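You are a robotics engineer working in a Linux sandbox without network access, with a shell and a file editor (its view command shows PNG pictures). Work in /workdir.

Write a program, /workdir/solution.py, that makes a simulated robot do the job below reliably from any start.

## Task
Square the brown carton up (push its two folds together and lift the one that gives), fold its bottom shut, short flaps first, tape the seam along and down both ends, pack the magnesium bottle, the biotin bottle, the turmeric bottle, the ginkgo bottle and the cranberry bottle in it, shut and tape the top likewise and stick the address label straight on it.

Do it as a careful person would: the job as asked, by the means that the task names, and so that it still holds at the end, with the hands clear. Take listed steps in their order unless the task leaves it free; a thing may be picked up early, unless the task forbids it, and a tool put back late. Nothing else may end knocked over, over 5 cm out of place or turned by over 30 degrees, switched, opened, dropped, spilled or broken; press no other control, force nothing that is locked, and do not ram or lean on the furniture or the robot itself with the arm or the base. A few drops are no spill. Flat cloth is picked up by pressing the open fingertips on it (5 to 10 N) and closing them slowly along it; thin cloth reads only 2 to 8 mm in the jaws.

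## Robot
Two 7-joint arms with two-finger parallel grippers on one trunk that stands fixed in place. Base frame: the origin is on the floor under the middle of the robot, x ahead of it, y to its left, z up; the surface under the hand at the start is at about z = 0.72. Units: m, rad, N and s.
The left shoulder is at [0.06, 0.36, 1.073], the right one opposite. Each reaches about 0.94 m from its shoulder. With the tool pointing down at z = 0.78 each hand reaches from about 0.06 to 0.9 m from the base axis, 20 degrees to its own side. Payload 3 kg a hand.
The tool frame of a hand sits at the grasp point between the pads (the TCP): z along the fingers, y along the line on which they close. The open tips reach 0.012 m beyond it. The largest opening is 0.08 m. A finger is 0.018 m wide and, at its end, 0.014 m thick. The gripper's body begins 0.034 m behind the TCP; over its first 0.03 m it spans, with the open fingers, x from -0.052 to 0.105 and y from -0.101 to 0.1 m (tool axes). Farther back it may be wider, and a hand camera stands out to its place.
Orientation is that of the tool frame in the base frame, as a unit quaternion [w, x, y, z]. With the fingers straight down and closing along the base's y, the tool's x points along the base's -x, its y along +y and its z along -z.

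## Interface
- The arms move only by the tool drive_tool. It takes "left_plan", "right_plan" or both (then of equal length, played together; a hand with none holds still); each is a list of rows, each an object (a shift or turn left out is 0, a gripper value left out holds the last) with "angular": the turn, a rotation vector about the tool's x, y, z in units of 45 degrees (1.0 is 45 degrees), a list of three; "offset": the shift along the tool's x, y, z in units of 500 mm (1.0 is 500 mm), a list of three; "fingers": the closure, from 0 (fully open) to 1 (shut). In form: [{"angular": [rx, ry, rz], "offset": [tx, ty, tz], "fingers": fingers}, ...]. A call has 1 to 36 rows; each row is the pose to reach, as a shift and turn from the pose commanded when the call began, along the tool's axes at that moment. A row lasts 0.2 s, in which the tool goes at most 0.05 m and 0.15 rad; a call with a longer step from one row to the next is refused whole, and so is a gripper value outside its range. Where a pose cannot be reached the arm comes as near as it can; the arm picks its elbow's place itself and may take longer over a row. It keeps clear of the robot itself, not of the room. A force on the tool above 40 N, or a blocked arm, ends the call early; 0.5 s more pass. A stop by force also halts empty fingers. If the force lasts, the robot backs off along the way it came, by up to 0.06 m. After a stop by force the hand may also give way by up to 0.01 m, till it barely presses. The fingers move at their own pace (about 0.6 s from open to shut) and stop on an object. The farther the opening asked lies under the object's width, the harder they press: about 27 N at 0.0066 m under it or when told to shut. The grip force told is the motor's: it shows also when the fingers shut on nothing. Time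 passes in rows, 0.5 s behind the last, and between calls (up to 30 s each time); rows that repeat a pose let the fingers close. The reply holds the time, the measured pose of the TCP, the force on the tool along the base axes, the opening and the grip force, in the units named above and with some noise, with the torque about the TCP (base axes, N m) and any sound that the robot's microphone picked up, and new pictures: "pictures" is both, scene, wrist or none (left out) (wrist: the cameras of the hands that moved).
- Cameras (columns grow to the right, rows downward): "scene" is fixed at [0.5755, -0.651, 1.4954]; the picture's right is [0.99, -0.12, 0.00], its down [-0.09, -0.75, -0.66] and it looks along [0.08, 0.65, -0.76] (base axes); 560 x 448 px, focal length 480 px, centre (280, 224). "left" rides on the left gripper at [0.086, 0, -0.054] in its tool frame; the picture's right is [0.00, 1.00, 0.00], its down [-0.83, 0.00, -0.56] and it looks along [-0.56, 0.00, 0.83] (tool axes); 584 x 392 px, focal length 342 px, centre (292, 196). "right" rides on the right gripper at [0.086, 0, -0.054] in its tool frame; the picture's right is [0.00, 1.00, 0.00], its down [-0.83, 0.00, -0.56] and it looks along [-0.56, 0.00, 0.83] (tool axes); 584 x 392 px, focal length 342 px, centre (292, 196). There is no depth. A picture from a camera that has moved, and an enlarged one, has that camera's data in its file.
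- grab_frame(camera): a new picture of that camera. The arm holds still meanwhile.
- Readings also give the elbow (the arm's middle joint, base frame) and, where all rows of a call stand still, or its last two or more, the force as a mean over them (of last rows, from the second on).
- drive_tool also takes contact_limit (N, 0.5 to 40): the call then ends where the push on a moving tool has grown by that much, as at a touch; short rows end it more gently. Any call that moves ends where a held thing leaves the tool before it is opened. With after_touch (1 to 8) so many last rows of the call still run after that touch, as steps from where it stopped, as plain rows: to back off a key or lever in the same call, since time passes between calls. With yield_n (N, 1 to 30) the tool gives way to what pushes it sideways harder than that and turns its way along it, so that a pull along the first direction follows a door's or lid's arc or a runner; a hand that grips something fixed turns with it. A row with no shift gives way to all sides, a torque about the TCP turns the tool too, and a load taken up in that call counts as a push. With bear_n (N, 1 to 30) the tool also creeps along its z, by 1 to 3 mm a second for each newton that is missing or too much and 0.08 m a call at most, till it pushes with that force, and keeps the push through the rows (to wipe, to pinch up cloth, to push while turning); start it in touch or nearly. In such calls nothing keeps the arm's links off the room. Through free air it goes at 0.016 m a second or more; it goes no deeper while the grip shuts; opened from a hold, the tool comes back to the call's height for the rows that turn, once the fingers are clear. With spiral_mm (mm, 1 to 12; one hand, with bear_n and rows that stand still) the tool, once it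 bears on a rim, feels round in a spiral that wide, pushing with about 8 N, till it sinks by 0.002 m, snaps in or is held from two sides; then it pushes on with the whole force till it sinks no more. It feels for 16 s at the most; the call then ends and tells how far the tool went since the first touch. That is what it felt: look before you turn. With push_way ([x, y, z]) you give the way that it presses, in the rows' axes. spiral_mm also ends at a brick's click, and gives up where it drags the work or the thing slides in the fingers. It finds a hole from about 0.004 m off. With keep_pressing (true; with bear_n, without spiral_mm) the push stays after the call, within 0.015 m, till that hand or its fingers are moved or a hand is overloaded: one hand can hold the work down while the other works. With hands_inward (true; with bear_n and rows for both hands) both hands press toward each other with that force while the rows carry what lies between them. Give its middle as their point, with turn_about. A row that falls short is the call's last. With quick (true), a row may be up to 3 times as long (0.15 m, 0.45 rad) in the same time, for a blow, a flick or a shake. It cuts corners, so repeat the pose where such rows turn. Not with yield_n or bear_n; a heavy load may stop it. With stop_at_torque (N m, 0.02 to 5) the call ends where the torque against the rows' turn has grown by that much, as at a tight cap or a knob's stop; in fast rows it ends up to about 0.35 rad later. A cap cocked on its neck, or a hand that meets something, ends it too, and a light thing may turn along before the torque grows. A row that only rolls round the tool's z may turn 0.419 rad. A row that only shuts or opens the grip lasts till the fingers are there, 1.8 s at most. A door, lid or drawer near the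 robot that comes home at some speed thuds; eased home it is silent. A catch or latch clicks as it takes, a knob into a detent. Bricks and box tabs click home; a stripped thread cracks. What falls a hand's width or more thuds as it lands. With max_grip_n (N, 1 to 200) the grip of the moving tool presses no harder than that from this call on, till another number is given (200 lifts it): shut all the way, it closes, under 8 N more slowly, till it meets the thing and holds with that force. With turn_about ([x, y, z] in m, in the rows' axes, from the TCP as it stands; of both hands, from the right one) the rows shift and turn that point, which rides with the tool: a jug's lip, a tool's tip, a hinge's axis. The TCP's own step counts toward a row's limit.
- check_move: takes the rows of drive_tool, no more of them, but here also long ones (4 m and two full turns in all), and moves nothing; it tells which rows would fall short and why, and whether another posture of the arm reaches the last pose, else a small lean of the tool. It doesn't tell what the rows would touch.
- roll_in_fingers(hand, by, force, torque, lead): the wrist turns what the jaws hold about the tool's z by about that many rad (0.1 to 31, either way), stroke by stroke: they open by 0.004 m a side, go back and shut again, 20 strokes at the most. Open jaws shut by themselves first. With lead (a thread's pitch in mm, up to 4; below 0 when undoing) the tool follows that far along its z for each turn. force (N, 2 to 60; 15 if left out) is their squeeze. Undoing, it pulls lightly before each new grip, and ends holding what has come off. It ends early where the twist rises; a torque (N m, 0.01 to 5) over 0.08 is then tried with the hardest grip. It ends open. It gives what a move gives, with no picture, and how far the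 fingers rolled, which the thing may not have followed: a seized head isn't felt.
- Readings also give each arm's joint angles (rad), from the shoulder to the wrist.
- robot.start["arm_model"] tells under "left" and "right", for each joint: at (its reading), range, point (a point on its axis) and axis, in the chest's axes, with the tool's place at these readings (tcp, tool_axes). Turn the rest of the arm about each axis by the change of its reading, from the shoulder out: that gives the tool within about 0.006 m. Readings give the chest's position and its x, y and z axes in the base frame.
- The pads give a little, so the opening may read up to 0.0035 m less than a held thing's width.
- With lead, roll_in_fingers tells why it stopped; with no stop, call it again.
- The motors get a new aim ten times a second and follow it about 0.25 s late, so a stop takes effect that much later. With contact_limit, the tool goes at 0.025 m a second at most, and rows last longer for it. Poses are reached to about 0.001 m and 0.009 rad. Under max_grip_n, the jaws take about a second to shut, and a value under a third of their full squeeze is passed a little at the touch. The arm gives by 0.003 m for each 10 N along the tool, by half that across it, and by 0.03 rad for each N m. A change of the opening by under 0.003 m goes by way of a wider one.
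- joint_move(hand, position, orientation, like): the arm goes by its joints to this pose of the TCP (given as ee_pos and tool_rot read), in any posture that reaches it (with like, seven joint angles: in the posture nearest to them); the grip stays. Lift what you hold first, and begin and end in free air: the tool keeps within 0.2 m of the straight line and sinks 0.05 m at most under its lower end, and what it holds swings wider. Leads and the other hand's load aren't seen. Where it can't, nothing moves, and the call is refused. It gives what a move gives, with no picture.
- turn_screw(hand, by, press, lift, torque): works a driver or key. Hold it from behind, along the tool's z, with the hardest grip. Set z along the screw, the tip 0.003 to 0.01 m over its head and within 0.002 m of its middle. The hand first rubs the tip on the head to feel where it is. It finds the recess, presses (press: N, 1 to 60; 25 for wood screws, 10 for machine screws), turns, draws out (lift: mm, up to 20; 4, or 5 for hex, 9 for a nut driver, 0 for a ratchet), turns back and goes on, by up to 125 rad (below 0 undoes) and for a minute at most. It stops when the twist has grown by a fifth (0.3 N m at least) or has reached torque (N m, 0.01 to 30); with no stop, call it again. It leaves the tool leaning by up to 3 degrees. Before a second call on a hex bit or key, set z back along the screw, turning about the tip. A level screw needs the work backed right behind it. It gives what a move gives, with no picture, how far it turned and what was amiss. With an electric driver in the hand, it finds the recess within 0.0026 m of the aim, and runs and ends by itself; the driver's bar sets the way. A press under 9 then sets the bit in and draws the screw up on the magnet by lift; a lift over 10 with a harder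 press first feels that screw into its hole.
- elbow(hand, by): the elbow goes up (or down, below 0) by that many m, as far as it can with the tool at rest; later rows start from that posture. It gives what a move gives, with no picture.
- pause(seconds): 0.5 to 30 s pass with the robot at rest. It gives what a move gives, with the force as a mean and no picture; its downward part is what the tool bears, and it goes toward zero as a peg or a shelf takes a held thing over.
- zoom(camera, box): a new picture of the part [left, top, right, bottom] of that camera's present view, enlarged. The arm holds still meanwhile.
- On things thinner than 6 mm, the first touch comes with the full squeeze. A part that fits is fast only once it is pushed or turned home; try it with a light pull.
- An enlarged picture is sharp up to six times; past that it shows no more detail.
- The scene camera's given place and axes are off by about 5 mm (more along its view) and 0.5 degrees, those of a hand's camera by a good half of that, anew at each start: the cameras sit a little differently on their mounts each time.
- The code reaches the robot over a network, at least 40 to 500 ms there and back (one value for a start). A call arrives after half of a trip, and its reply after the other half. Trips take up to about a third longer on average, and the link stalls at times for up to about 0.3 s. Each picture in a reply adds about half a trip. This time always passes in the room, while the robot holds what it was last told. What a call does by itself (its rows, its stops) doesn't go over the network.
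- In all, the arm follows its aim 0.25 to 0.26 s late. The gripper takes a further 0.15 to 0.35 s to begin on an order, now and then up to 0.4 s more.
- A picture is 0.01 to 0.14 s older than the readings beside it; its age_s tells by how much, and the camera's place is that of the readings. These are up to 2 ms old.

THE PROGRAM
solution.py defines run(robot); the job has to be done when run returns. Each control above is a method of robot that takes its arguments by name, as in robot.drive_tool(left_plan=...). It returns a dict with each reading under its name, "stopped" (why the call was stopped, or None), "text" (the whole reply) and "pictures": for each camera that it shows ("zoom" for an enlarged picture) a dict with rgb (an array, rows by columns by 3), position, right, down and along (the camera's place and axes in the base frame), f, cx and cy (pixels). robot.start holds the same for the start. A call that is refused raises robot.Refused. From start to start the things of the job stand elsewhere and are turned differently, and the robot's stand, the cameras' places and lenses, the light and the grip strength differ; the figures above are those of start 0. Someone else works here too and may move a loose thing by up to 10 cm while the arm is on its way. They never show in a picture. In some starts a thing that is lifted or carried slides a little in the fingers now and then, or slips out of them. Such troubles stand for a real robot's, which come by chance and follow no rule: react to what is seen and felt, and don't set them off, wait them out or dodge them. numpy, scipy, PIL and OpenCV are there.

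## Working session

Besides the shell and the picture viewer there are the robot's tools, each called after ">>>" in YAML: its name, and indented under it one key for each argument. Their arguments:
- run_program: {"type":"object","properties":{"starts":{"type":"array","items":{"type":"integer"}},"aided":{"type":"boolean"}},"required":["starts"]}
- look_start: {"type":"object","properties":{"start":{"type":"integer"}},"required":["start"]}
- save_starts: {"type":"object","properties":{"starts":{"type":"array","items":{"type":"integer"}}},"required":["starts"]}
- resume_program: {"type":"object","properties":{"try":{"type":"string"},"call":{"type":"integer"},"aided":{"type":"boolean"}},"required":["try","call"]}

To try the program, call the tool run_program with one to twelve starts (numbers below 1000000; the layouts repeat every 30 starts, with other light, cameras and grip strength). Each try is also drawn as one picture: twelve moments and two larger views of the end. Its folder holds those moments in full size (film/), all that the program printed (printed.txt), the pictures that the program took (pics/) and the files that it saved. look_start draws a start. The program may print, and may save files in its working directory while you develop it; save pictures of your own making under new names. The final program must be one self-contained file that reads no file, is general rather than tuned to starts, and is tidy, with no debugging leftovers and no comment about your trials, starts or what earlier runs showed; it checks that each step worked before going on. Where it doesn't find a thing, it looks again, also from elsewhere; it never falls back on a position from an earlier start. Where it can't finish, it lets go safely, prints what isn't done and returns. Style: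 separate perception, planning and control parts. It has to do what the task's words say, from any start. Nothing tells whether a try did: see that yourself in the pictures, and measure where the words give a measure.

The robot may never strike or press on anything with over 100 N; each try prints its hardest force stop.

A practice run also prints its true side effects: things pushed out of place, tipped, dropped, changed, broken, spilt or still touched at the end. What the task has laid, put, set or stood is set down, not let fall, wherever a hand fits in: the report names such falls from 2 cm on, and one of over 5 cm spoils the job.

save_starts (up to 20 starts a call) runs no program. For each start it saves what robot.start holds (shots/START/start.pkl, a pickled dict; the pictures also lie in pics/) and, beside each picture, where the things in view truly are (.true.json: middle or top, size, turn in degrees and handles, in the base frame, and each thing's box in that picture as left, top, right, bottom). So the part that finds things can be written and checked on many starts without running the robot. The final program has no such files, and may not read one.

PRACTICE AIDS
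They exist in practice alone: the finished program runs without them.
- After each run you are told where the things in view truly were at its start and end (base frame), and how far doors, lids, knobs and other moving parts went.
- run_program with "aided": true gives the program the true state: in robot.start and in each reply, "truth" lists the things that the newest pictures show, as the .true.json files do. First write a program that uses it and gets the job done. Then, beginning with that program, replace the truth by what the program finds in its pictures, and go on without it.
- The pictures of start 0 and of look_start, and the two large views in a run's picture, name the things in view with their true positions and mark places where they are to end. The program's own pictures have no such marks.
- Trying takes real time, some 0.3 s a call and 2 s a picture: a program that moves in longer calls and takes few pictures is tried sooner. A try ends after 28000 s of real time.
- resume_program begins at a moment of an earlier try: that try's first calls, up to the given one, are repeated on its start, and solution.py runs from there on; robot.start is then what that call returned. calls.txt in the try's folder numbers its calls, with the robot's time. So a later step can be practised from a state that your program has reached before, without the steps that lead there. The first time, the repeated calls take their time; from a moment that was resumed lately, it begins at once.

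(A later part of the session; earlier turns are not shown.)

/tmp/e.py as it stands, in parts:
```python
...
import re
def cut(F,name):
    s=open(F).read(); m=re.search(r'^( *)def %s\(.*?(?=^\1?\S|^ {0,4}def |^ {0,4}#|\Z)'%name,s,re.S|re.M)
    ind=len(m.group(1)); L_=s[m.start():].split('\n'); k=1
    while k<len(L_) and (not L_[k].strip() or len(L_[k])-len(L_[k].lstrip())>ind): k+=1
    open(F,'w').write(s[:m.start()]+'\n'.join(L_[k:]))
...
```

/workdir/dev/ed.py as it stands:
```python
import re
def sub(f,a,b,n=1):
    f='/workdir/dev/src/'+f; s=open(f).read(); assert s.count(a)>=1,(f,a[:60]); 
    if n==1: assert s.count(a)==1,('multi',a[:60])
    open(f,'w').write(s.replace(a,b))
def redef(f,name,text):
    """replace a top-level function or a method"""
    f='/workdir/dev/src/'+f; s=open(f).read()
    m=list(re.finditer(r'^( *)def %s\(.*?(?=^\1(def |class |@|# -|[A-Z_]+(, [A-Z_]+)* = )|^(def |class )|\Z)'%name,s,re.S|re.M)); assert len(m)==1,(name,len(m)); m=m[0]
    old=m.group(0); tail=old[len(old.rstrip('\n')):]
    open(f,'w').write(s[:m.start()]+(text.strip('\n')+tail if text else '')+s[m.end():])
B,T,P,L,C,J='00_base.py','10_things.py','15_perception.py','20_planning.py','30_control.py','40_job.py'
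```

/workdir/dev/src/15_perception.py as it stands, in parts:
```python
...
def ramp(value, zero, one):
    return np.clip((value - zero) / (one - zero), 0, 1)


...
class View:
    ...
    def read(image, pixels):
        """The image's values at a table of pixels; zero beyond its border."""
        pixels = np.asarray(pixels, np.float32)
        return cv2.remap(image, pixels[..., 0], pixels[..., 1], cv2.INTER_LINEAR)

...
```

```bash
cd /workdir; wc -l dev/src/*; cat /tmp/scan.py; cat mk.sh; cat dev/hook.py
```

```text
   106 dev/src/00_base.py
   140 dev/src/10_things.py
   444 dev/src/15_perception.py
   499 dev/src/20_planning.py
   181 dev/src/30_control.py
   858 dev/src/40_job.py
  2228 total
exec(open('/workdir/dev/rk.py').read())
exec(open('/workdir/dev/src/30_control.py').read()); exec(open('/workdir/dev/src/40_job.py').read())
import sys,time
from collections import Counter
from multiprocessing import Pool
Arms.__init__=lambda s,r:None
A_=ARM['left']
def dense(way):
    out=[way[0]]
    for a,b in zip(way,way[1:]):
        sp=rotation_between(a.R,b.R); n=int(max(np.linalg.norm(b.p-a.p)/.04,np.linalg.norm(sp)/.2))+1
        out+=[Pose(a.p+k*(b.p-a.p),a.R@Rotation.from_rotvec(k*sp).as_matrix()) for k in np.arange(1,n+1)/n]
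    return out
def go(way,hand='left'):
    a=ARM[hand]; g=way[0]; b=g.moved(-.035*g.R[:,2]); top=within_stretch(hand,b.at_height(1.08))
    q=np.array(joints_for(hand,'down',g.R)); worst=0;m=9
    q,e=a.ik(top.p,top.R,q,n=80,centre=.02)
    if e>.002: return 'start',0
    for i,p in enumerate(dense([top,b.at_height(.905),b]+way)):
        q,e=a.ik(p.p,p.R,q,n=12,centre=.02)
        mm=np.minimum(q-a.lim[:,0],a.lim[:,1]-q)
        if e>.004: return 'fail j%d'%(mm.argmin()+1),i
        m=min(m,mm.min())
    return 'ok',m
def one(seed):
    r=np.random.default_rng(seed); s=Job(None); s.table_edge=.544; s.label=dict(x=.925,y=.22,yaw=0.,z=.795)
    s.carton=new_carton(UPRIGHT,.647,-.235,0,92,left=-88.,right=-88.); k=r.integers(5); b=BOTTLES[k]
    P=[(.61,.12),(.65,.23),(.71,.11),(.745,.22),(.82,.1)]
    s.bottles={o.name:standing_at(*(p+r.normal(0,.012,2))) for o,p in list(zip(BOTTLES,P))[k+1:]}
    while 1:
        pl=dict(stance=LYING,x=r.uniform(.57,.86),y=r.uniform(-.02,.3),yaw=r.uniform(-180,180),floor=TABLE)
        if all(distance(pl,o)>.06 for o in s.bottles.values()) and distance(pl,s.label)>.1: break
    s.bottles[b.name]=pl; hist=[]; p0=dict(pl)
    for _ in range(5):
        pl=s.bottles[b.name]; g=raising_grips(b,pl,s.obstacles(b,s.carton)); h=s.height_over_others(b)
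        if g: hist.append('raise '+go([g[0]]+raising_way(*g,h)+[g[1]])[0]); break
        w=s.way_to_shift(b,pl,s.carton)
        if w:
            g,goal,end=w; hist.append('shift '+go([g]+[p.at_height(h) for p in (g,g._replace(p=end.p),Pose(end.p,half_turn('left',g.R,end.R)),end)]+[end])[0]); s.bottles[b.name]=goal
        elif len(s.bottles)>1: hist.append('wait'); del s.bottles[next(iter(s.bottles))]; s.bottles={b.name:pl}
        else: hist.append('STUCK'); break
    return tuple(hist),p0
t=time.time(); R=Pool(4).map(one,range(300)); print(time.time()-t)
for k,v in Counter(h for h,_ in R).most_common(): print(v,k,[tuple(round(float(p[n]),2) for n in ('x','y','yaw')) for h,p in R if h==k][:5] if any('ok' not in x and x!='wait' for x in k) else '')
#!/bin/bash
# mk.sh final | mk.sh "{cfg}"
cd /workdir
if [ "$1" = final ]; then cat dev/src/*.py > solution.py
else (cat dev/src/*.py; echo "_CFG=${1:-dict()}"; cat dev/hook.py; [ -n "$2" ] && cat $2) > solution.py; fi
python3 -m pyflakes solution.py 2>/dev/null | head; python3 -m py_compile solution.py; wc -l solution.py

# ---- dev hook
import pickle as _pk, os as _os, time as _time, traceback as _tb, json as _json
from PIL import Image as _Im
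_L=open('log.txt','w')
_print=print
def log(*a): _print(*a,file=_L,flush=True)
def print(*a): _print(*a); log('PRINT',*a)
np.set_printoptions(precision=3,suppress=True,linewidth=200)
class _Rob:
    def __init__(s,r): s._r=r; s.n=0; s.start=r.start; s.Refused=r.Refused; s.truth={}; s.t=0; s.C=open('trace.txt','w')
    def __getattr__(s,k):
        f=getattr(s._r,k)
        def g(**kw):
            fr=[x for x in _tb.extract_stack() if x.name in Job.__dict__ or x.name in Roller.__dict__]
            where='%s:%d'%(fr[-1].name,fr[-1].lineno) if fr else ''
            try: r=f(**kw)
            except s.Refused as e: log('REFUSED',where,str(e)[:200]); raise
            s.n+=1; s.t=r.get('time_s',s.t)
            if r.get('truth'): s.truth={t['name']:t for t in r['truth']}
            if 'left_ee_pos' in r:
                ex=[l for l in r['text'].split('\n') if not l.startswith(('left_','right_','time_s','chest','stops so far','left joints','right joints','pictures'))]
                print_=lambda *a:_print(*a,file=s.C,flush=True)
                print_(s.n,'%.0f'%s.t,k[:5],where,*['%s %s F%s g%.4f q%s'%(h[0].upper(),np.round(r[h+'_ee_pos'],4),np.round(r[h+'_wrist_force'],1),r[h+'_finger_gap'],np.round(r[h+'_joint angles'],1)) for h in HANDS if h+'_plan' in kw or kw.get('hand')==h],'|',' '.join(ex)[:260])
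                ex=[l for l in ex if 'as much as was asked' not in l and l not in('heard: rip','heard: rip, rip')]
                if ex and k=='drive_tool': log('  TEXT',s.n,where,' '.join(ex)[:260])
            return r
        return g
def _fmt(c): return ' '.join('%s=%s'%(k,v if isinstance(v,str) else '%.3f'%v if k in 'xyz' else '%.0f'%v) for k,v in c.items()) if c else str(c)
_view=Job.view
def _v(s,hand):
    v=_view(s,hand); r=s.arms.robot; _Im.fromarray(v.rgb.astype(np.uint8)).save('v%03d.png'%r.n)
    _pk.dump(dict(told=tuple(v.told),f=v.focal,c=v.centre,hand=hand,grey=v.camera.grey,mount=v.camera.mount,hands={h:tuple(s.arms.pose(h).opened(s.arms.gap(h))) for h in HANDS},truth=r.truth,carton=s.carton,expected=s.expected),open('v%03d.pkl'%r.n,'wb'))
    return v
Job.view=_v
_tc=track_carton
def track_carton(views,guesses):
    c,sup=_tc(views,guesses); T=_R.truth
    tr=' '.join(sorted('%s=%.0f'%(''.join(w[0] for w in n.split()[2:]),t['now']) for n,t in T.items() if 'now' in t and abs(t['now'])>2.5 and 'carton' in n))
    k=T.get('brown carton'); e=''
    if k and c:
        F=carton_frame(c); d=min((F.point(vec(s*WIDTH/2*cos(c['corner']),s*(WIDTH/2*sin(c['corner'])+CARD/2),0))-k['centre'] for s in (1,-1)),key=np.linalg.norm); e='err %s %.0f'%((d*1000).round(0),wrap(c['yaw']-k['yaw'],90))
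    log('  see',_R.n,_fmt(c).replace('stance=',''),'sup %.2f'%sup,e,tr); return c,sup
def _wrap(name,tn):
    f=globals()[name]
    def g(views,*a):
        r=f(views,*a); t=_R.truth.get(tn(*a)); log('  '+name,_R.n,tn(*a),_fmt(r),'err %s'%((vec(r['x'],r['y'])-t['centre'][:2])*1000).round(0) +(' tilt %.0f'%t['tilt'] if t.get('tilt',0)>20 else '') if r and t else t and (t['centre'],t.get('tilt')) or ''); return r
    globals()[name]=g
_wrap('find_gun',lambda:'red tape gun'); _wrap('find_bottle',lambda b,*a:b.name+' bottle'); _wrap('find_label',lambda *a:'address label')
_ns=Job.next_step
def _plain(o):
    if isinstance(o,Pose): return ('POSE',)+tuple(o)
    if isinstance(o,Camera): return ('CAM',o.__dict__)
    if isinstance(o,Bottle): return ('BOT',o.name)
    if isinstance(o,dict): return {(('BOT',k.name) if isinstance(k,Bottle) else k):_plain(v) for k,v in o.items()}
    return o
def _rich(o):
    if isinstance(o,tuple) and o and isinstance(o[0],str):
        if o[0]=='POSE': return Pose(*o[1:])
        if o[0]=='CAM': c=Camera(o[1]['hand']); c.__dict__.update(o[1]); return c
        if o[0]=='BOT': return next(b for b in BOTTLES if b.name==o[1])
    if isinstance(o,dict): return {_rich(k):_rich(v) for k,v in o.items()}
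    return o
def _n(s):
    st=_ns(s); r=s.arms.robot; nm=st and st.__name__
    log('STEP',nm,'call',r.n,'t=%.0f'%r.t,'wall %.0f'%(_time.time()-_T0))
    _pk.dump({k:_plain(v) for k,v in s.__dict__.items() if k!='arms'},open('state%d.pkl'%r.n,'wb'))
    if nm in _CFG.get('stop',[]) or max(s.tries.values(),default=0)>_CFG.get('maxtries',99) or s.tries.get('trouble',0)>_CFG.get('maxtrouble',99): raise SystemError
    return st
Job.next_step=_n
_ra=Roller.follow
def _r(s,path,trim):
    n=_R.n; trim=_ra(s,path,trim); log('  roll',n,_R.n-n,len(path),(trim*1000).round(0),'grip %.0f'%s.arms.reply['right_grasp_force']); return trim
Roller.follow=_r
_gs=find_gun_pivot
def find_gun_pivot(v,h):
    r=_gs(v,h); t=_R.truth.get('red tape gun'); log('  seat',_R.n,r and round(r,1),(h.local(t['centre'])*1000).round(1) if t else ''); return r
_ai=area_inside
def area_inside(v,c,k):
    r=_ai(v,c,k); log('  inside',_R.n,int(1e6*r),{n[:3]:t['centre'] for n,t in _R.truth.items() if 'bottle' in n}); return r
_ji=Job.__init__
def _i(s,r):
    global _J; _J=s; _ji(s,r); s.arms.rng=np.random.default_rng(int(1e4*abs(r.start['left_ee_pos'][0]+r.start['right_ee_pos'][1]))+_CFG.get('seed',0)); s.arms.fuse=None; s.arms.last=None; s.arms.made=Counter()
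Job.__init__=_i
_dr=Arms._drive
def _d(s,rows,opt):
    h=next((h for h in HANDS if _J.in_hand[h]),None); held=h and _J.in_hand[h]
    if held!=s.last:
        s.last=held; s.fuse=None
        if held:
            kind='gun' if held=='gun' else 'bottle'; p,top,most=_CFG.get(kind,(0,0,0))
            if (kind=='bottle' or _J.carton['stance'] in _CFG.get('gunat',(UPRIGHT,))) and s.made[kind]<most and s.rng.random()<p: s.fuse=int(s.rng.integers(*top)); s.made[kind]+=1
    if s.fuse is not None and h in rows:
        if s.fuse<len(rows[h]) and not opt:
            k=max(s.fuse,1); s.fuse=None; R=rows[h][:k+2]; R=R[:k]+[p.opened(.08) for p in R[k:] or R[-1:]]
            _dr(s,{h:R},opt); log('INJECT',_R.n,held if held=='gun' else held.name,s.aim[h].p); _dr(s,{h:[s.aim[h].moved(.03*Z)]},{}); _dr(s,{h:[s.aim[h].opened(0)]},{}); raise Trouble('injected')
        s.fuse-=len(rows[h])
    return _dr(s,rows,opt)
Arms._drive=_d
_run=run
def run(robot):
    global _R,_T0
    _R=_Rob(robot); _T0=_time.time()
    if _CFG.get('state'):
        def sv(s):
            s.__dict__.update(_rich(_pk.load(open(_CFG['state'],'rb')))); s.tries=Counter(); _R.n=_CFG.get('n',int(_CFG['state'].split('state')[-1][:-4])); exec(_CFG.get('pre',''),{**globals(),'s':s})
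        Job.survey=sv
    try: _run(_R)
    except SystemError: log('STOPPED by dev')
    except Exception: log(_tb.format_exc()[-1500:]); raise
    log('END t=%.0f calls %d wall %.0f'%(_R.t,_R.n,_time.time()-_T0))
```

```bash
cd /workdir; python3 - <<'E'
s=open('/tmp/e.py').read()
import re
s=re.sub(r"sub\(P,'weight = ramp.*\n","",s)
s=s.replace("def cut(F,name):\n","def cut(F,name):\n    F='/workdir/dev/src/'+F\n")
open('/tmp/e.py','w').write(s)
E
cp -r dev/src /tmp/src_pre; python3 /tmp/e.py; python3 dev/lint.py; sed -i 's/Pool(4)/Pool(2)/' /tmp/scan.py; OMP_NUM_THREADS=1 timeout 500 python3 /tmp/scan.py
```

```text
long lines 6 max 144
49.44962430000305
119 ('raise ok',) 
79 ('shift ok', 'raise ok') 
55 ('wait', 'raise ok') 
27 ('wait', 'shift ok', 'raise ok') 
8 ('shift ok', 'shift ok', 'shift ok', 'shift ok', 'shift ok') 
5 ('shift ok', 'wait', 'raise ok') 
3 ('raise fail j7',) [(0.57, 0.05, -138.88), (0.62, 0.14, -120.45), (0.65, 0.22, -128.85)]
3 ('shift ok', 'shift ok', 'raise ok') 
1 ('shift ok', 'raise fail j7') [(0.63, 0.13, -83.07)]
```

```bash
cd /workdir; sed -n 1,470p dev/src/40_job.py
```

```text
# ========================================================================================= the job


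class Job:
    """Looks at the carton, does the step that its state calls for, and looks again to see what came of it."""
    TRIES = 6

    def __init__(self, robot):
        self.arms = Arms(robot)
        self.cameras = {hand: Camera(hand) for hand in HANDS}
        self.carton = None
        self.expected = []
        self.table_edge = self.bare_table = None
        self.bottles = {}
        self.gun = self.gun_home = self.gun_pivot = self.label = None
        self.in_hand = dict.fromkeys(HANDS)
        self.taken_at = None
        self.sealed = set()
        self.lost = {}
        self.packed, self.places_inside, self.fallen_area = {}, list(PLACES_INSIDE), 0.0
        self.label_drawn = self.labelled = False
        self.tries = Counter()

    def run(self):
        self.survey()
        self.work()

    def work(self):
        while True:
            try:
                self.look()
                step = self.next_step()
                if step is None:
                    return
                stage = step.__name__, self.carton["stance"], len(self.packed)
                self.tries[stage] += 1
                if self.tries[stage] > self.TRIES:
                    raise GiveUp(f"the step '{step.__name__.replace('_', ' ')}' does not succeed")
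                step()
            except Trouble as trouble:
                print("Trying again:", trouble)
                self.tries["trouble"] += 1
                if self.tries["trouble"] > 12:
                    raise GiveUp(str(trouble)) from trouble
                self.back_off()

    def next_step(self):
        carton = self.carton
        less, more = sorted((carton["left"], carton["right"]))
        if self.lost:
            return self.fetch_gun if "gun" in self.lost else self.find_slipped_bottle
        if carton["stance"] == LYING:
            if any(in_the_way(place) for place in self.bottles.values()):
                return self.make_room
            opened = carton["corner"] > 12
            if astray(carton, self.spot(), 0.009 + 0.025 * opened, 3 + 2 * opened) or carton["x"] > self.table_edge + 0.094:
                return self.draw_near
            return self.square_up if opened else self.push_folds
        if carton["stance"] == UPSIDE_DOWN:
            if "bottom" in self.sealed and less > 56:
                return self.tip_over
            if less > 30:
                return self.seal
            if astray(carton, self.spot(), 0.025, 8):
                return self.slide
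            return self.fold_bottom_in if more < 38 else self.fold_bottom_shut
        if carton["stance"] == ON_END:
            return self.stand_upright
        if self.labelled:
            return None
        if "top" in self.sealed and less > 56:
            return self.stick_label
        if more < -60 and max(carton["far"], carton["near"]) < 40 and astray(carton, self.spot(), *SEATED):
            return self.drag
        if len(self.packed) < len(BOTTLES):
            if more > -70:
                return self.slide if not self.packed and more > -20 and astray(carton, self.spot(), 0.012, 5) else self.spread_flaps
            return self.pack
        if min(carton["far"], carton["near"]) > 55:
            return self.seal if less > 30 else self.shut_top
        return self.shut_top if more < -60 else self.spread_flaps

    def spot(self):
        """Where the carton belongs for the work that is due."""
        carton = self.carton
        if carton["stance"] == LYING:
            return flat_spot(self.table_edge, self.bottles)
        if carton["stance"] == UPRIGHT and max(carton["left"], carton["right"]) < -60:
            bottle = self.next_bottle()
            return packing_spot(self.table_edge, bool(bottle) and self.needs_room(bottle))
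        return standing_spot(self.table_edge, self.bottles, carton["stance"], max(carton["left"], carton["right"]) >= 38)

    # ------------------------------------------------------------------------------------- looking

    def view(self, hand):
        hands = {name: self.arms.pose(name).opened(self.arms.gap(name)) for name in HANDS}
        return View(self.arms.picture(hand), self.cameras[hand], hands)

    def view_from(self, hand, pose):
        self.come(hand, pose, "down")
        return self.view(hand)

    def views_from(self, **poses):
        self.arms.move(**poses)
        return [self.view(hand) for hand in poses]

    def views_of(self, hand, place):
        return [self.view_from(hand, pose) for pose in viewpoints(hand, place)]

    def search(self, find, hand, near):
        """Look for a thing where it is thought to be, then all over the table; a find from afar is checked from nearby."""
        for target in [near] * bool(near) + [{"x": 0.75, "y": y * SIDE[hand]} for y in (0.15, 0.36, -0.05)]:
            found = find(self.views_of(hand, target))
            if found and distance(found, target) > 0.06:
                found = find(self.views_of(hand, found))
            if found:
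                return found
        return None

    def seek(self, name, find, hand, near):
        found = self.search(find, hand, near)
        if found is None:
            raise GiveUp(f"the {name} is nowhere to be seen")
        return found

    def survey(self):
        front = self.views_from(left=Pose(vec(0.52, 0.1, 1.08), DOWN, 0.08), right=Pose(vec(0.5, -0.24, 1.08), DOWN, 0.08))
        above = self.views_from(left=Pose(vec(0.7, 0.1, 1.07), pointing(90, 90)), right=Pose(vec(0.7, -0.4, 1.07), pointing(-90, 90)))
        carton = find_flat_carton(front) or find_flat_carton(above)
        if carton is None:
            raise GiveUp("the flat carton is nowhere to be seen")
        self.carton = calibrate(self.cameras, carton, front + above)
        left = front[:1] + self.views_from(left=Pose(vec(0.7, 0.32, 1.05), pointing(90, 90)))
        self.table_edge = find_table_edge(above + left[1:])
        self.bare_table = bare_table(left)
        self.label = find_label(left, LABEL_ON_FEEDER, FEEDER_YAWS)
        self.gun = self.gun_home = find_gun([front[1], above[1]]) or self.seek("tape gun", find_gun, "right", None)
        for bottle in BOTTLES:
            self.bottles[bottle.name] = self.find_bottle(left, bottle) or self.seek_bottle(bottle, None)

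    def seek_bottle(self, bottle, near):
        """If it is not found while the carton's flaps are spread, the carton is drawn aside for a second search."""
        def find(views):
            return self.find_bottle(views, bottle, near)

        aside = packing_spot(self.table_edge, True)
        if max(self.carton["left"], self.carton["right"]) < -60 and astray(self.carton, aside, *SEATED):
            found = self.search(find, "left", near)
            if found:
                return found
            self.drag(aside)
            self.look()
            self.stand_by("right")
        return self.seek(bottle.name + " bottle", find, "left", near)

    def find_bottle(self, views, bottle, near=None):
        return find_bottle(views, bottle, bottle_floors(self.table_edge, self.label, self.carton), near)

    def look(self):
        """Find the carton anew with both cameras, from a second pair of places if the first leaves doubt."""
        guesses = self.expected + [self.carton]
        self.part_hands()
        for wide in (False, True):
            poses = carton_viewpoints(guesses[0], wide)
            for hand, pose in poses.items():
                self.come(hand, pose, "down")
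            if self.recognise([self.view(hand) for hand in HANDS], guesses):
                self.expected = []
                return
        raise Trouble("the carton cannot be made out")

    def recognise(self, views, guesses):
        carton, support = track_carton(views, guesses)
        if support > 0.6:
            standing = carton["stance"] in (UPSIDE_DOWN, UPRIGHT)
            self.carton = half_turned(carton) if standing and abs(wrap(carton["yaw"] + 45)) > 90 else carton
        return support > 0.6

    def glance(self, hand):
        """Bring the carton's state up to date from where this hand is."""
        if not self.recognise([self.view(hand)], self.expected + [self.carton]):
            raise Trouble("the carton cannot be made out")
        self.expected = []

    def expect(self, **changes):
        self.expected.insert(0, {**self.carton, **changes})

    # -------------------------------------------------------------------------------------- moving

    def come(self, hand, pose, posture):
        """Bring a hand through the free air to a pose, by its joints if it has to turn far."""
        arms = self.arms
        if np.linalg.norm(rotation_between(arms.aim[hand].R, pose.R)) > 0.9:
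            arms.rise(HIGH - 0.04, hand)
            arms.repose(hand, within_stretch(hand, pose.at_height(max(pose.p[2], HIGH - 0.04))), posture)
        arms.move(**{hand: [within_stretch(hand, pose.at_height(max(pose.p[2], arms.aim[hand].p[2]))), pose]})

    def stand_by(self, hand):
        """Take a hand out of the other's way, to where its camera sees the carton."""
        self.come(hand, side_viewpoint(hand, self.carton), "down")

    def part_hands(self):
        """Lift the hands, and take each to its own side of the carton."""
        self.arms.rise(HIGH - 0.04, *HANDS)
        lacking = {hand: 0.13 - SIDE[hand] * (pose.p[1] - carton_frame(self.carton).p[1]) for hand, pose in self.arms.aim.items()}
        aside = {hand: self.arms.aim[hand].moved(SIDE[hand] * way * Y) for hand, way in lacking.items() if way > 0.02}
        if aside:
            self.arms.move(**aside)

    def back_off(self):
        """Put down what is held, which may itself go wrong once, and take the hands up and away."""
        for action in (self.unload, self.unload, self.withdraw):
            for hand in HANDS[::-1]:
                try:
                    action(hand)
                except Trouble as trouble:
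                    print("While backing off:", trouble)

    def unload(self, hand):
        """Put what the hand holds back where it came from, or note where the hand has lost it."""
        arms, held = self.arms, self.in_hand[hand]
        if held and arms.gap(hand) < 0.012:
            self.lost[held], self.in_hand[hand] = dict(zip("xy", arms.aim[hand].p)), None
            arms.grip(hand, 0.03)
        elif held == "gun":
            arms.move(right=[arms.aim[hand].moved(0.02 * Z), arms.aim[hand].at_height(1.17)])
            self.put_gun(self.gun)
        elif held:
            self.put_bottle(self.taken_at)

    def withdraw(self, hand):
        arms = self.arms
        here = arms.aim[hand]
        if here.p[2] < HIGH - 0.06:
            if 0.001 < arms.gap(hand) < 0.02:
                arms.grip(hand, 0.03)
            arms.move(**{hand: here.moved(-0.06 * here.R[:, 2])}, step=0.02)
            arms.rise(HIGH - 0.04, hand)

    def pinch(self, pose, posture, approach=0.05):
        """Close the left fingers on a flap."""
        self.come("left", pose.moved(-approach * pose.R[:, 2]), posture)
        self.arms.move(left=pose, step=0.02)
        if not 0.001 < self.arms.grip("left", 0.0) < 0.006:
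            raise Trouble("the fingers did not catch the flap")

    def let_go_of_flap(self):
        if self.arms.gap("left") < 0.001:
            raise Trouble("the flap has slipped from the fingers")
        self.arms.grip("left", 0.03)
        self.arms.shift("left", 0.07 * Z)

    def carry_by_flap(self, *stations):
        """Bring the pinched carton into one stance and place after the other, and let go of it."""
        grip = carton_frame(self.carton).inverse() @ self.arms.aim["left"]
        for start, goal in zip((self.carton, *stations), stations):
            self.expected.insert(0, goal)
            frames = carry_frames(start, carton_frame(goal), 0.003 * (start["stance"] == goal["stance"]))
            self.arms.move(left=[frame @ grip for frame in frames], step=0.02)
        self.let_go_of_flap()

    # ---------------------------------------------------------------------------------- squaring up

    def make_room(self):
        self.stand_by("right")
        for _ in range(3):
            for bottle in BOTTLES:
                if in_the_way(self.bottles[bottle.name]):
                    self.move_bottle_aside(bottle)

    def draw_near(self):
        """Drag the lying carton to the table's edge under two fingertips."""
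        arms, goal = self.arms, self.spot()
        aside = gun_spot(self.gun, self.carton, goal)
        if astray(self.gun, aside, 0.002, 1):
            self.stand_by("left")
            self.take_gun()
            self.put_gun(aside)
            return
        corner = self.carton["corner"]
        touch = tip_at(vec(0, -WIDTH * cos(corner) * (0.5 if corner < 12 else 1), 2 * CARD + WIDTH * sin(corner)), DOWN, 0.08)
        start = place_of(self.carton) @ touch
        self.stand_by("left")
        self.come("right", start.moved(0.03 * Z), "down")
        arms.move(right=start.moved(0.002 * Z), step=0.01)
        arms.move(right=[arms.aim["right"]] * 5, bear_n=6)
        self.expect(**goal)
        arms.move(right=(place_of(goal) @ touch).at_height(arms.aim["right"].p[2]), step=0.01, swing=0.05, bear_n=6)
        arms.shift("right", 0.05 * Z)

    def push_folds(self):
        """Push the two folds together, lift the one that gives, and open the carton till it stays partly open."""
        arms, place = self.arms, place_of(self.carton)
        left, right = LENGTH / 2, -LENGTH / 2 - WIDTH
        starts = {"left": place @ left_fold_pose(left + 0.005, 0.0037, 7), "right": place @ right_fold_pose(right - 0.005, 0.009, 10)}
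        for hand, pose in starts.items():
            self.come(hand, pose.at_height(0.95), "down")
        arms.move(**{hand: pose.moved(0.02 * Z) for hand, pose in starts.items()})
        trim = arms.settle(**starts)
        across = place.R[:, 1]

        def squeeze(inward, lift=0.0):
            arms.move(left=starts["left"].moved(trim["left"] - inward * across),
                      right=starts["right"].moved(trim["right"] + inward * across + lift * Z))
            return (arms.force("left") - arms.force("right")) @ across / 2, (arms.pose("left").p - arms.pose("right").p) @ across

        for inward in np.arange(0.004, 0.015, 0.0012):
            force, span = squeeze(inward)
            if force > 7:
                break
        else:
            raise Trouble("the fingers did not meet the folds")
        for more, lift in ((0.0015, 0.01), (0.003, 0.02), (0.005, 0.02), (0.007, 0.02), (0.009, 0.022)):
            if span - squeeze(inward + more, lift)[1] > 0.0027:
                break
        if span - (arms.pose("left").p - arms.pose("right").p) @ across < 0.0015:
            raise Trouble("the fold did not rise")
        fold = place.local(arms.pose("left").point(vec(0.009, 0, 0.012)))[1]
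        path = [folds_at(corner, fold - 0.0004 * (corner - 15), np.interp(corner, (20, 30, 50), (8, 5.5, 3.5)))
                for corner in range(20, 51, 5)]
        self.expect(corner=19.0, y=self.carton["y"] - 0.014)
        arms.move(**{hand: [(place @ poses[i]).moved(trim[hand]) for poses in path] for i, hand in enumerate(HANDS)},
                  step=0.005, swing=0.03)
        lowered = place @ right_fold_pose(fold - 0.014 - LENGTH - WIDTH * cos(18), CARD + WIDTH * sin(18), 10)
        arms.move(right=lowered, step=0.008)
        arms.move(left=arms.aim["left"].moved(0.005 * across + 0.15 * Z), right=lowered.moved(-0.015 * across))

    def square_up(self):
        """Holding the carton by a flap, bend it past square till it springs back to square; then stand it up."""
        arms, place = self.arms, place_of(self.carton)
        self.stand_by("right")
        self.pinch((place @ LYING_PINCH).opened(0.03), "level pinch", 0.042)
        for _ in range(3):
            corner = self.carton["corner"]
            if corner > 82:
                break
            start = place @ overbend_pose(corner - 1)
            self.come("right", start.moved(-0.02 * place.R[:, 1]), "down")
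            self.expect(corner=86.0)
            arms.move(right=[place @ overbend_pose(angle) for angle in np.linspace(corner, 132, 16)], step=0.02)
            for angle in np.arange(133.5, 143, 1.5):
                arms.move(right=place @ overbend_pose(angle))
                if np.linalg.norm(arms.force("right")) > 5:
                    break
            arms.move(right=[place @ overbend_pose(back) for back in np.linspace(angle, 70, 8)], step=0.02)
            arms.shift("right", -0.03 * place.R[:, 1] + 0.15 * Z)
            self.stand_by("right")
            self.glance("right")
            place = place_of(self.carton)
        if self.carton["corner"] < 78:
            raise Trouble("the carton does not stay square")
        spot = standing_spot(self.table_edge, self.bottles, UPSIDE_DOWN, False)
        self.carry_by_flap(new_carton(UPSIDE_DOWN, **spot, corner=self.carton["corner"]))

    def slide(self):
        """Turn and shift the standing carton by an upright flap."""
        goal = {**self.carton, **self.spot()}
        if goal["left"] >= 38 and self.carton["yaw"] < -45:
            goal["yaw"] = -180.0
        self.stand_by("right")
        self.pinch(carton_frame(self.carton) @ flap_pinch(self.carton, goal), "across")
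        self.carry_by_flap(goal)

    # ---------------------------------------------------------------------------------- the bottom

    def fold_bottom_in(self):
        """Fold the short flaps down, and a long one over them far enough to keep them there."""
        arms, deep = self.arms, self.carton["left"] > 20
        frame = rim_frame(self.carton) @ level(0, 0, 0, 90)
        ways = {hand: [within(frame, part) for part in pinch_fold(hand, deep)] for hand in HANDS}
        for hand in HANDS:
            self.come(hand, ways[hand][0][0].moved(0.06 * SIDE[hand] * Y), "from the side")
        self.expect(far=85.0, near=85.0, left=45.0 if deep else 28.0)
        for part, step in enumerate((0.02, 0.006, 0.04, 0.01)):
            arms.move(**{hand: ways[hand][part] for hand in HANDS}, step=step)
            if part == 1 and min(arms.force(hand)[2] for hand in HANDS) < 3:
                raise Trouble("a short flap is not under the finger")

    def fold_bottom_shut(self):
        """Press the leaning long flap down, which pins the carton, and fold the other one over."""
        arms, rim = self.arms, rim_frame(self.carton)
        second, first = sorted(HANDS, key=self.carton.get)
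        angles = {first: (20, 45, 62, 80, 97, 97, 97, 97, 95, 75, 55, 35, 15),
                  second: (-15, 0, 5, 5, 0, 30, 60, 80, 95, 75, 55, 35, 15)}
        ways = {hand: [rim @ long_flap_push(hand, angle) for angle in angles[hand]] for hand in HANDS}
        for hand in HANDS:
            self.come(hand, ways[hand][0].moved(vec(0, 0.05 * SIDE[hand], 0.03)), "from the side")
        arms.move(**{hand: way[0] for hand, way in ways.items()})
        self.expect(**{first: 52.0, second: 44.0})
        arms.move(**ways, step=0.006)
        arms.move(**{hand: arms.aim[hand].moved(vec(0, 0.03 * SIDE[hand], 0.06)) for hand in HANDS})

    def tip_over(self):
        """Take the carton between both hands and lay it on its end, the open top toward the robot."""
        arms, frame = self.arms, carton_frame(self.carton)
        goal = new_carton(ON_END, self.table_edge + 0.148, -0.18, 0.0, 180 - self.carton["corner"])
        for hand in HANDS:
            self.come(hand, (frame @ side_squeeze(hand, 0.03)).moved(0.05 * Z), "against the sides")
        arms.move(**{hand: frame @ side_squeeze(hand, 0.015) for hand in HANDS})
        for clearance in np.arange(-0.003, -0.0125, -0.0015):
            arms.move(**{hand: frame @ side_squeeze(hand, clearance) for hand in HANDS}, step=0.004)
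            if (arms.force("left") - arms.force("right")) @ frame.R[:, 1] / 2 > 8:
                break
        else:
            raise Trouble("the hands did not meet the carton")
        self.expected = [goal]
        frames = carry_frames(self.carton, carton_frame(goal) @ Pose(np.zeros(3), turn(Y, 180)), 0.01)
        arms.move(**{hand: [way @ side_squeeze(hand, clearance) for way in frames[:-1]] for hand in HANDS}, step=0.02)
        arms.move(**{hand: [frames[-1] @ side_squeeze(hand, c) for c in (clearance, 0.004, 0.025)] for hand in HANDS}, step=0.005)

    def stand_upright(self):
        frame = carton_frame(self.carton)
        self.stand_by("right")
        self.pinch(frame @ Pose(vec(0, SIDE_WALL, WALL / 2 + 0.064), pointing(0, 90), 0.04), "upright pinch")
        upright = new_carton(UPRIGHT, self.table_edge + 0.135, -0.146, 0.0, self.carton["corner"])
        self.carry_by_flap(upright, {**upright, **standing_spot(self.table_edge, self.bottles, UPRIGHT, False)})

    # -------------------------------------------------------------------------------------- taping

    def take_gun(self):
        """Grip the handle with one finger against the roll, which braces the gun against twisting in the fingers."""
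        arms = self.arms
        for _ in range(4):
            believed = self.gun
            grip = place_of(believed) @ GUN_GRIP
            place = find_gun([self.view_from("right", grip.moved(0.05 * grip.R[:, 0] + 0.21 * Z).opened(0.08))])
            self.gun = place or self.seek("tape gun", find_gun, "right", believed)
            if place and not astray(place, believed, 0.015, 6):
                break
        else:
            raise Trouble("the tape gun is not found from above")
        grip = place_of(self.gun) @ GUN_GRIP
        behind = grip.moved(0.013 * grip.R[:, 0])
        arms.move(right=[behind.moved(0.08 * Z).opened(0.05), behind.moved(0.025 * Z)])
        arms.settle(right=behind)
        arms.grip("right", 0.028)
        arms.shift("right", -0.018 * grip.R[:, 0], step=0.004)
        if abs(arms.grip("right", 0.0) - 0.022) > 0.004:
            arms.grip("right", 0.05)
            raise Trouble("the fingers did not catch the tape gun's handle")
        self.in_hand["right"] = "gun"
        self.gun_pivot = find_gun_pivot(self.view("right"), arms.pose("right"))
        arms.shift("right", 0.04 * Z, step=0.02)

    def put_gun(self, place):
        arms, grip = self.arms, place_of(place) @ GUN_GRIP
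        if arms.aim["right"].R[2, 2] > -0.9:
            arms.move(right=[Pose(vec(0.5, -0.4, 1.1), gun_pose(0, 0, 90).R), Pose(vec(0.6, -0.43, 1.0), DOWN), grip.moved(0.08 * Z)])
        arms.move(right=[grip.moved(0.04 * Z), grip.moved(0.012 * Z)])
        arms.move(right=grip.moved(-0.008 * Z), step=0.004, contact_limit=3)
        arms.grip("right", 0.04)
        self.in_hand["right"], self.gun = None, place
        arms.move(right=[arms.aim["right"].moved(0.008 * grip.R[:, 0] + up * Z) for up in (0.003, 0.1)])

    def fetch_gun(self):
        """Find the tape gun that has slipped from the fingers, and lay it back where it was taken."""
        arms, place = self.arms, self.gun
        self.stand_by("left")
        self.gun = self.seek("tape gun", find_gun, "right", self.lost["gun"])
        try:
            if astray(self.gun, place, 0.05, 20):
                self.take_gun()
                here, there = arms.aim["right"], (place_of(place) @ GUN_GRIP).moved(0.04 * Z)
                arms.move(right=[here._replace(p=vec(here.p[0], there.p[1], here.p[2])), there._replace(R=half_turn("right", here.R, there.R))])
                self.put_gun(place)
            del self.lost["gun"]
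        except Trouble:
            self.gun = place
            raise
```

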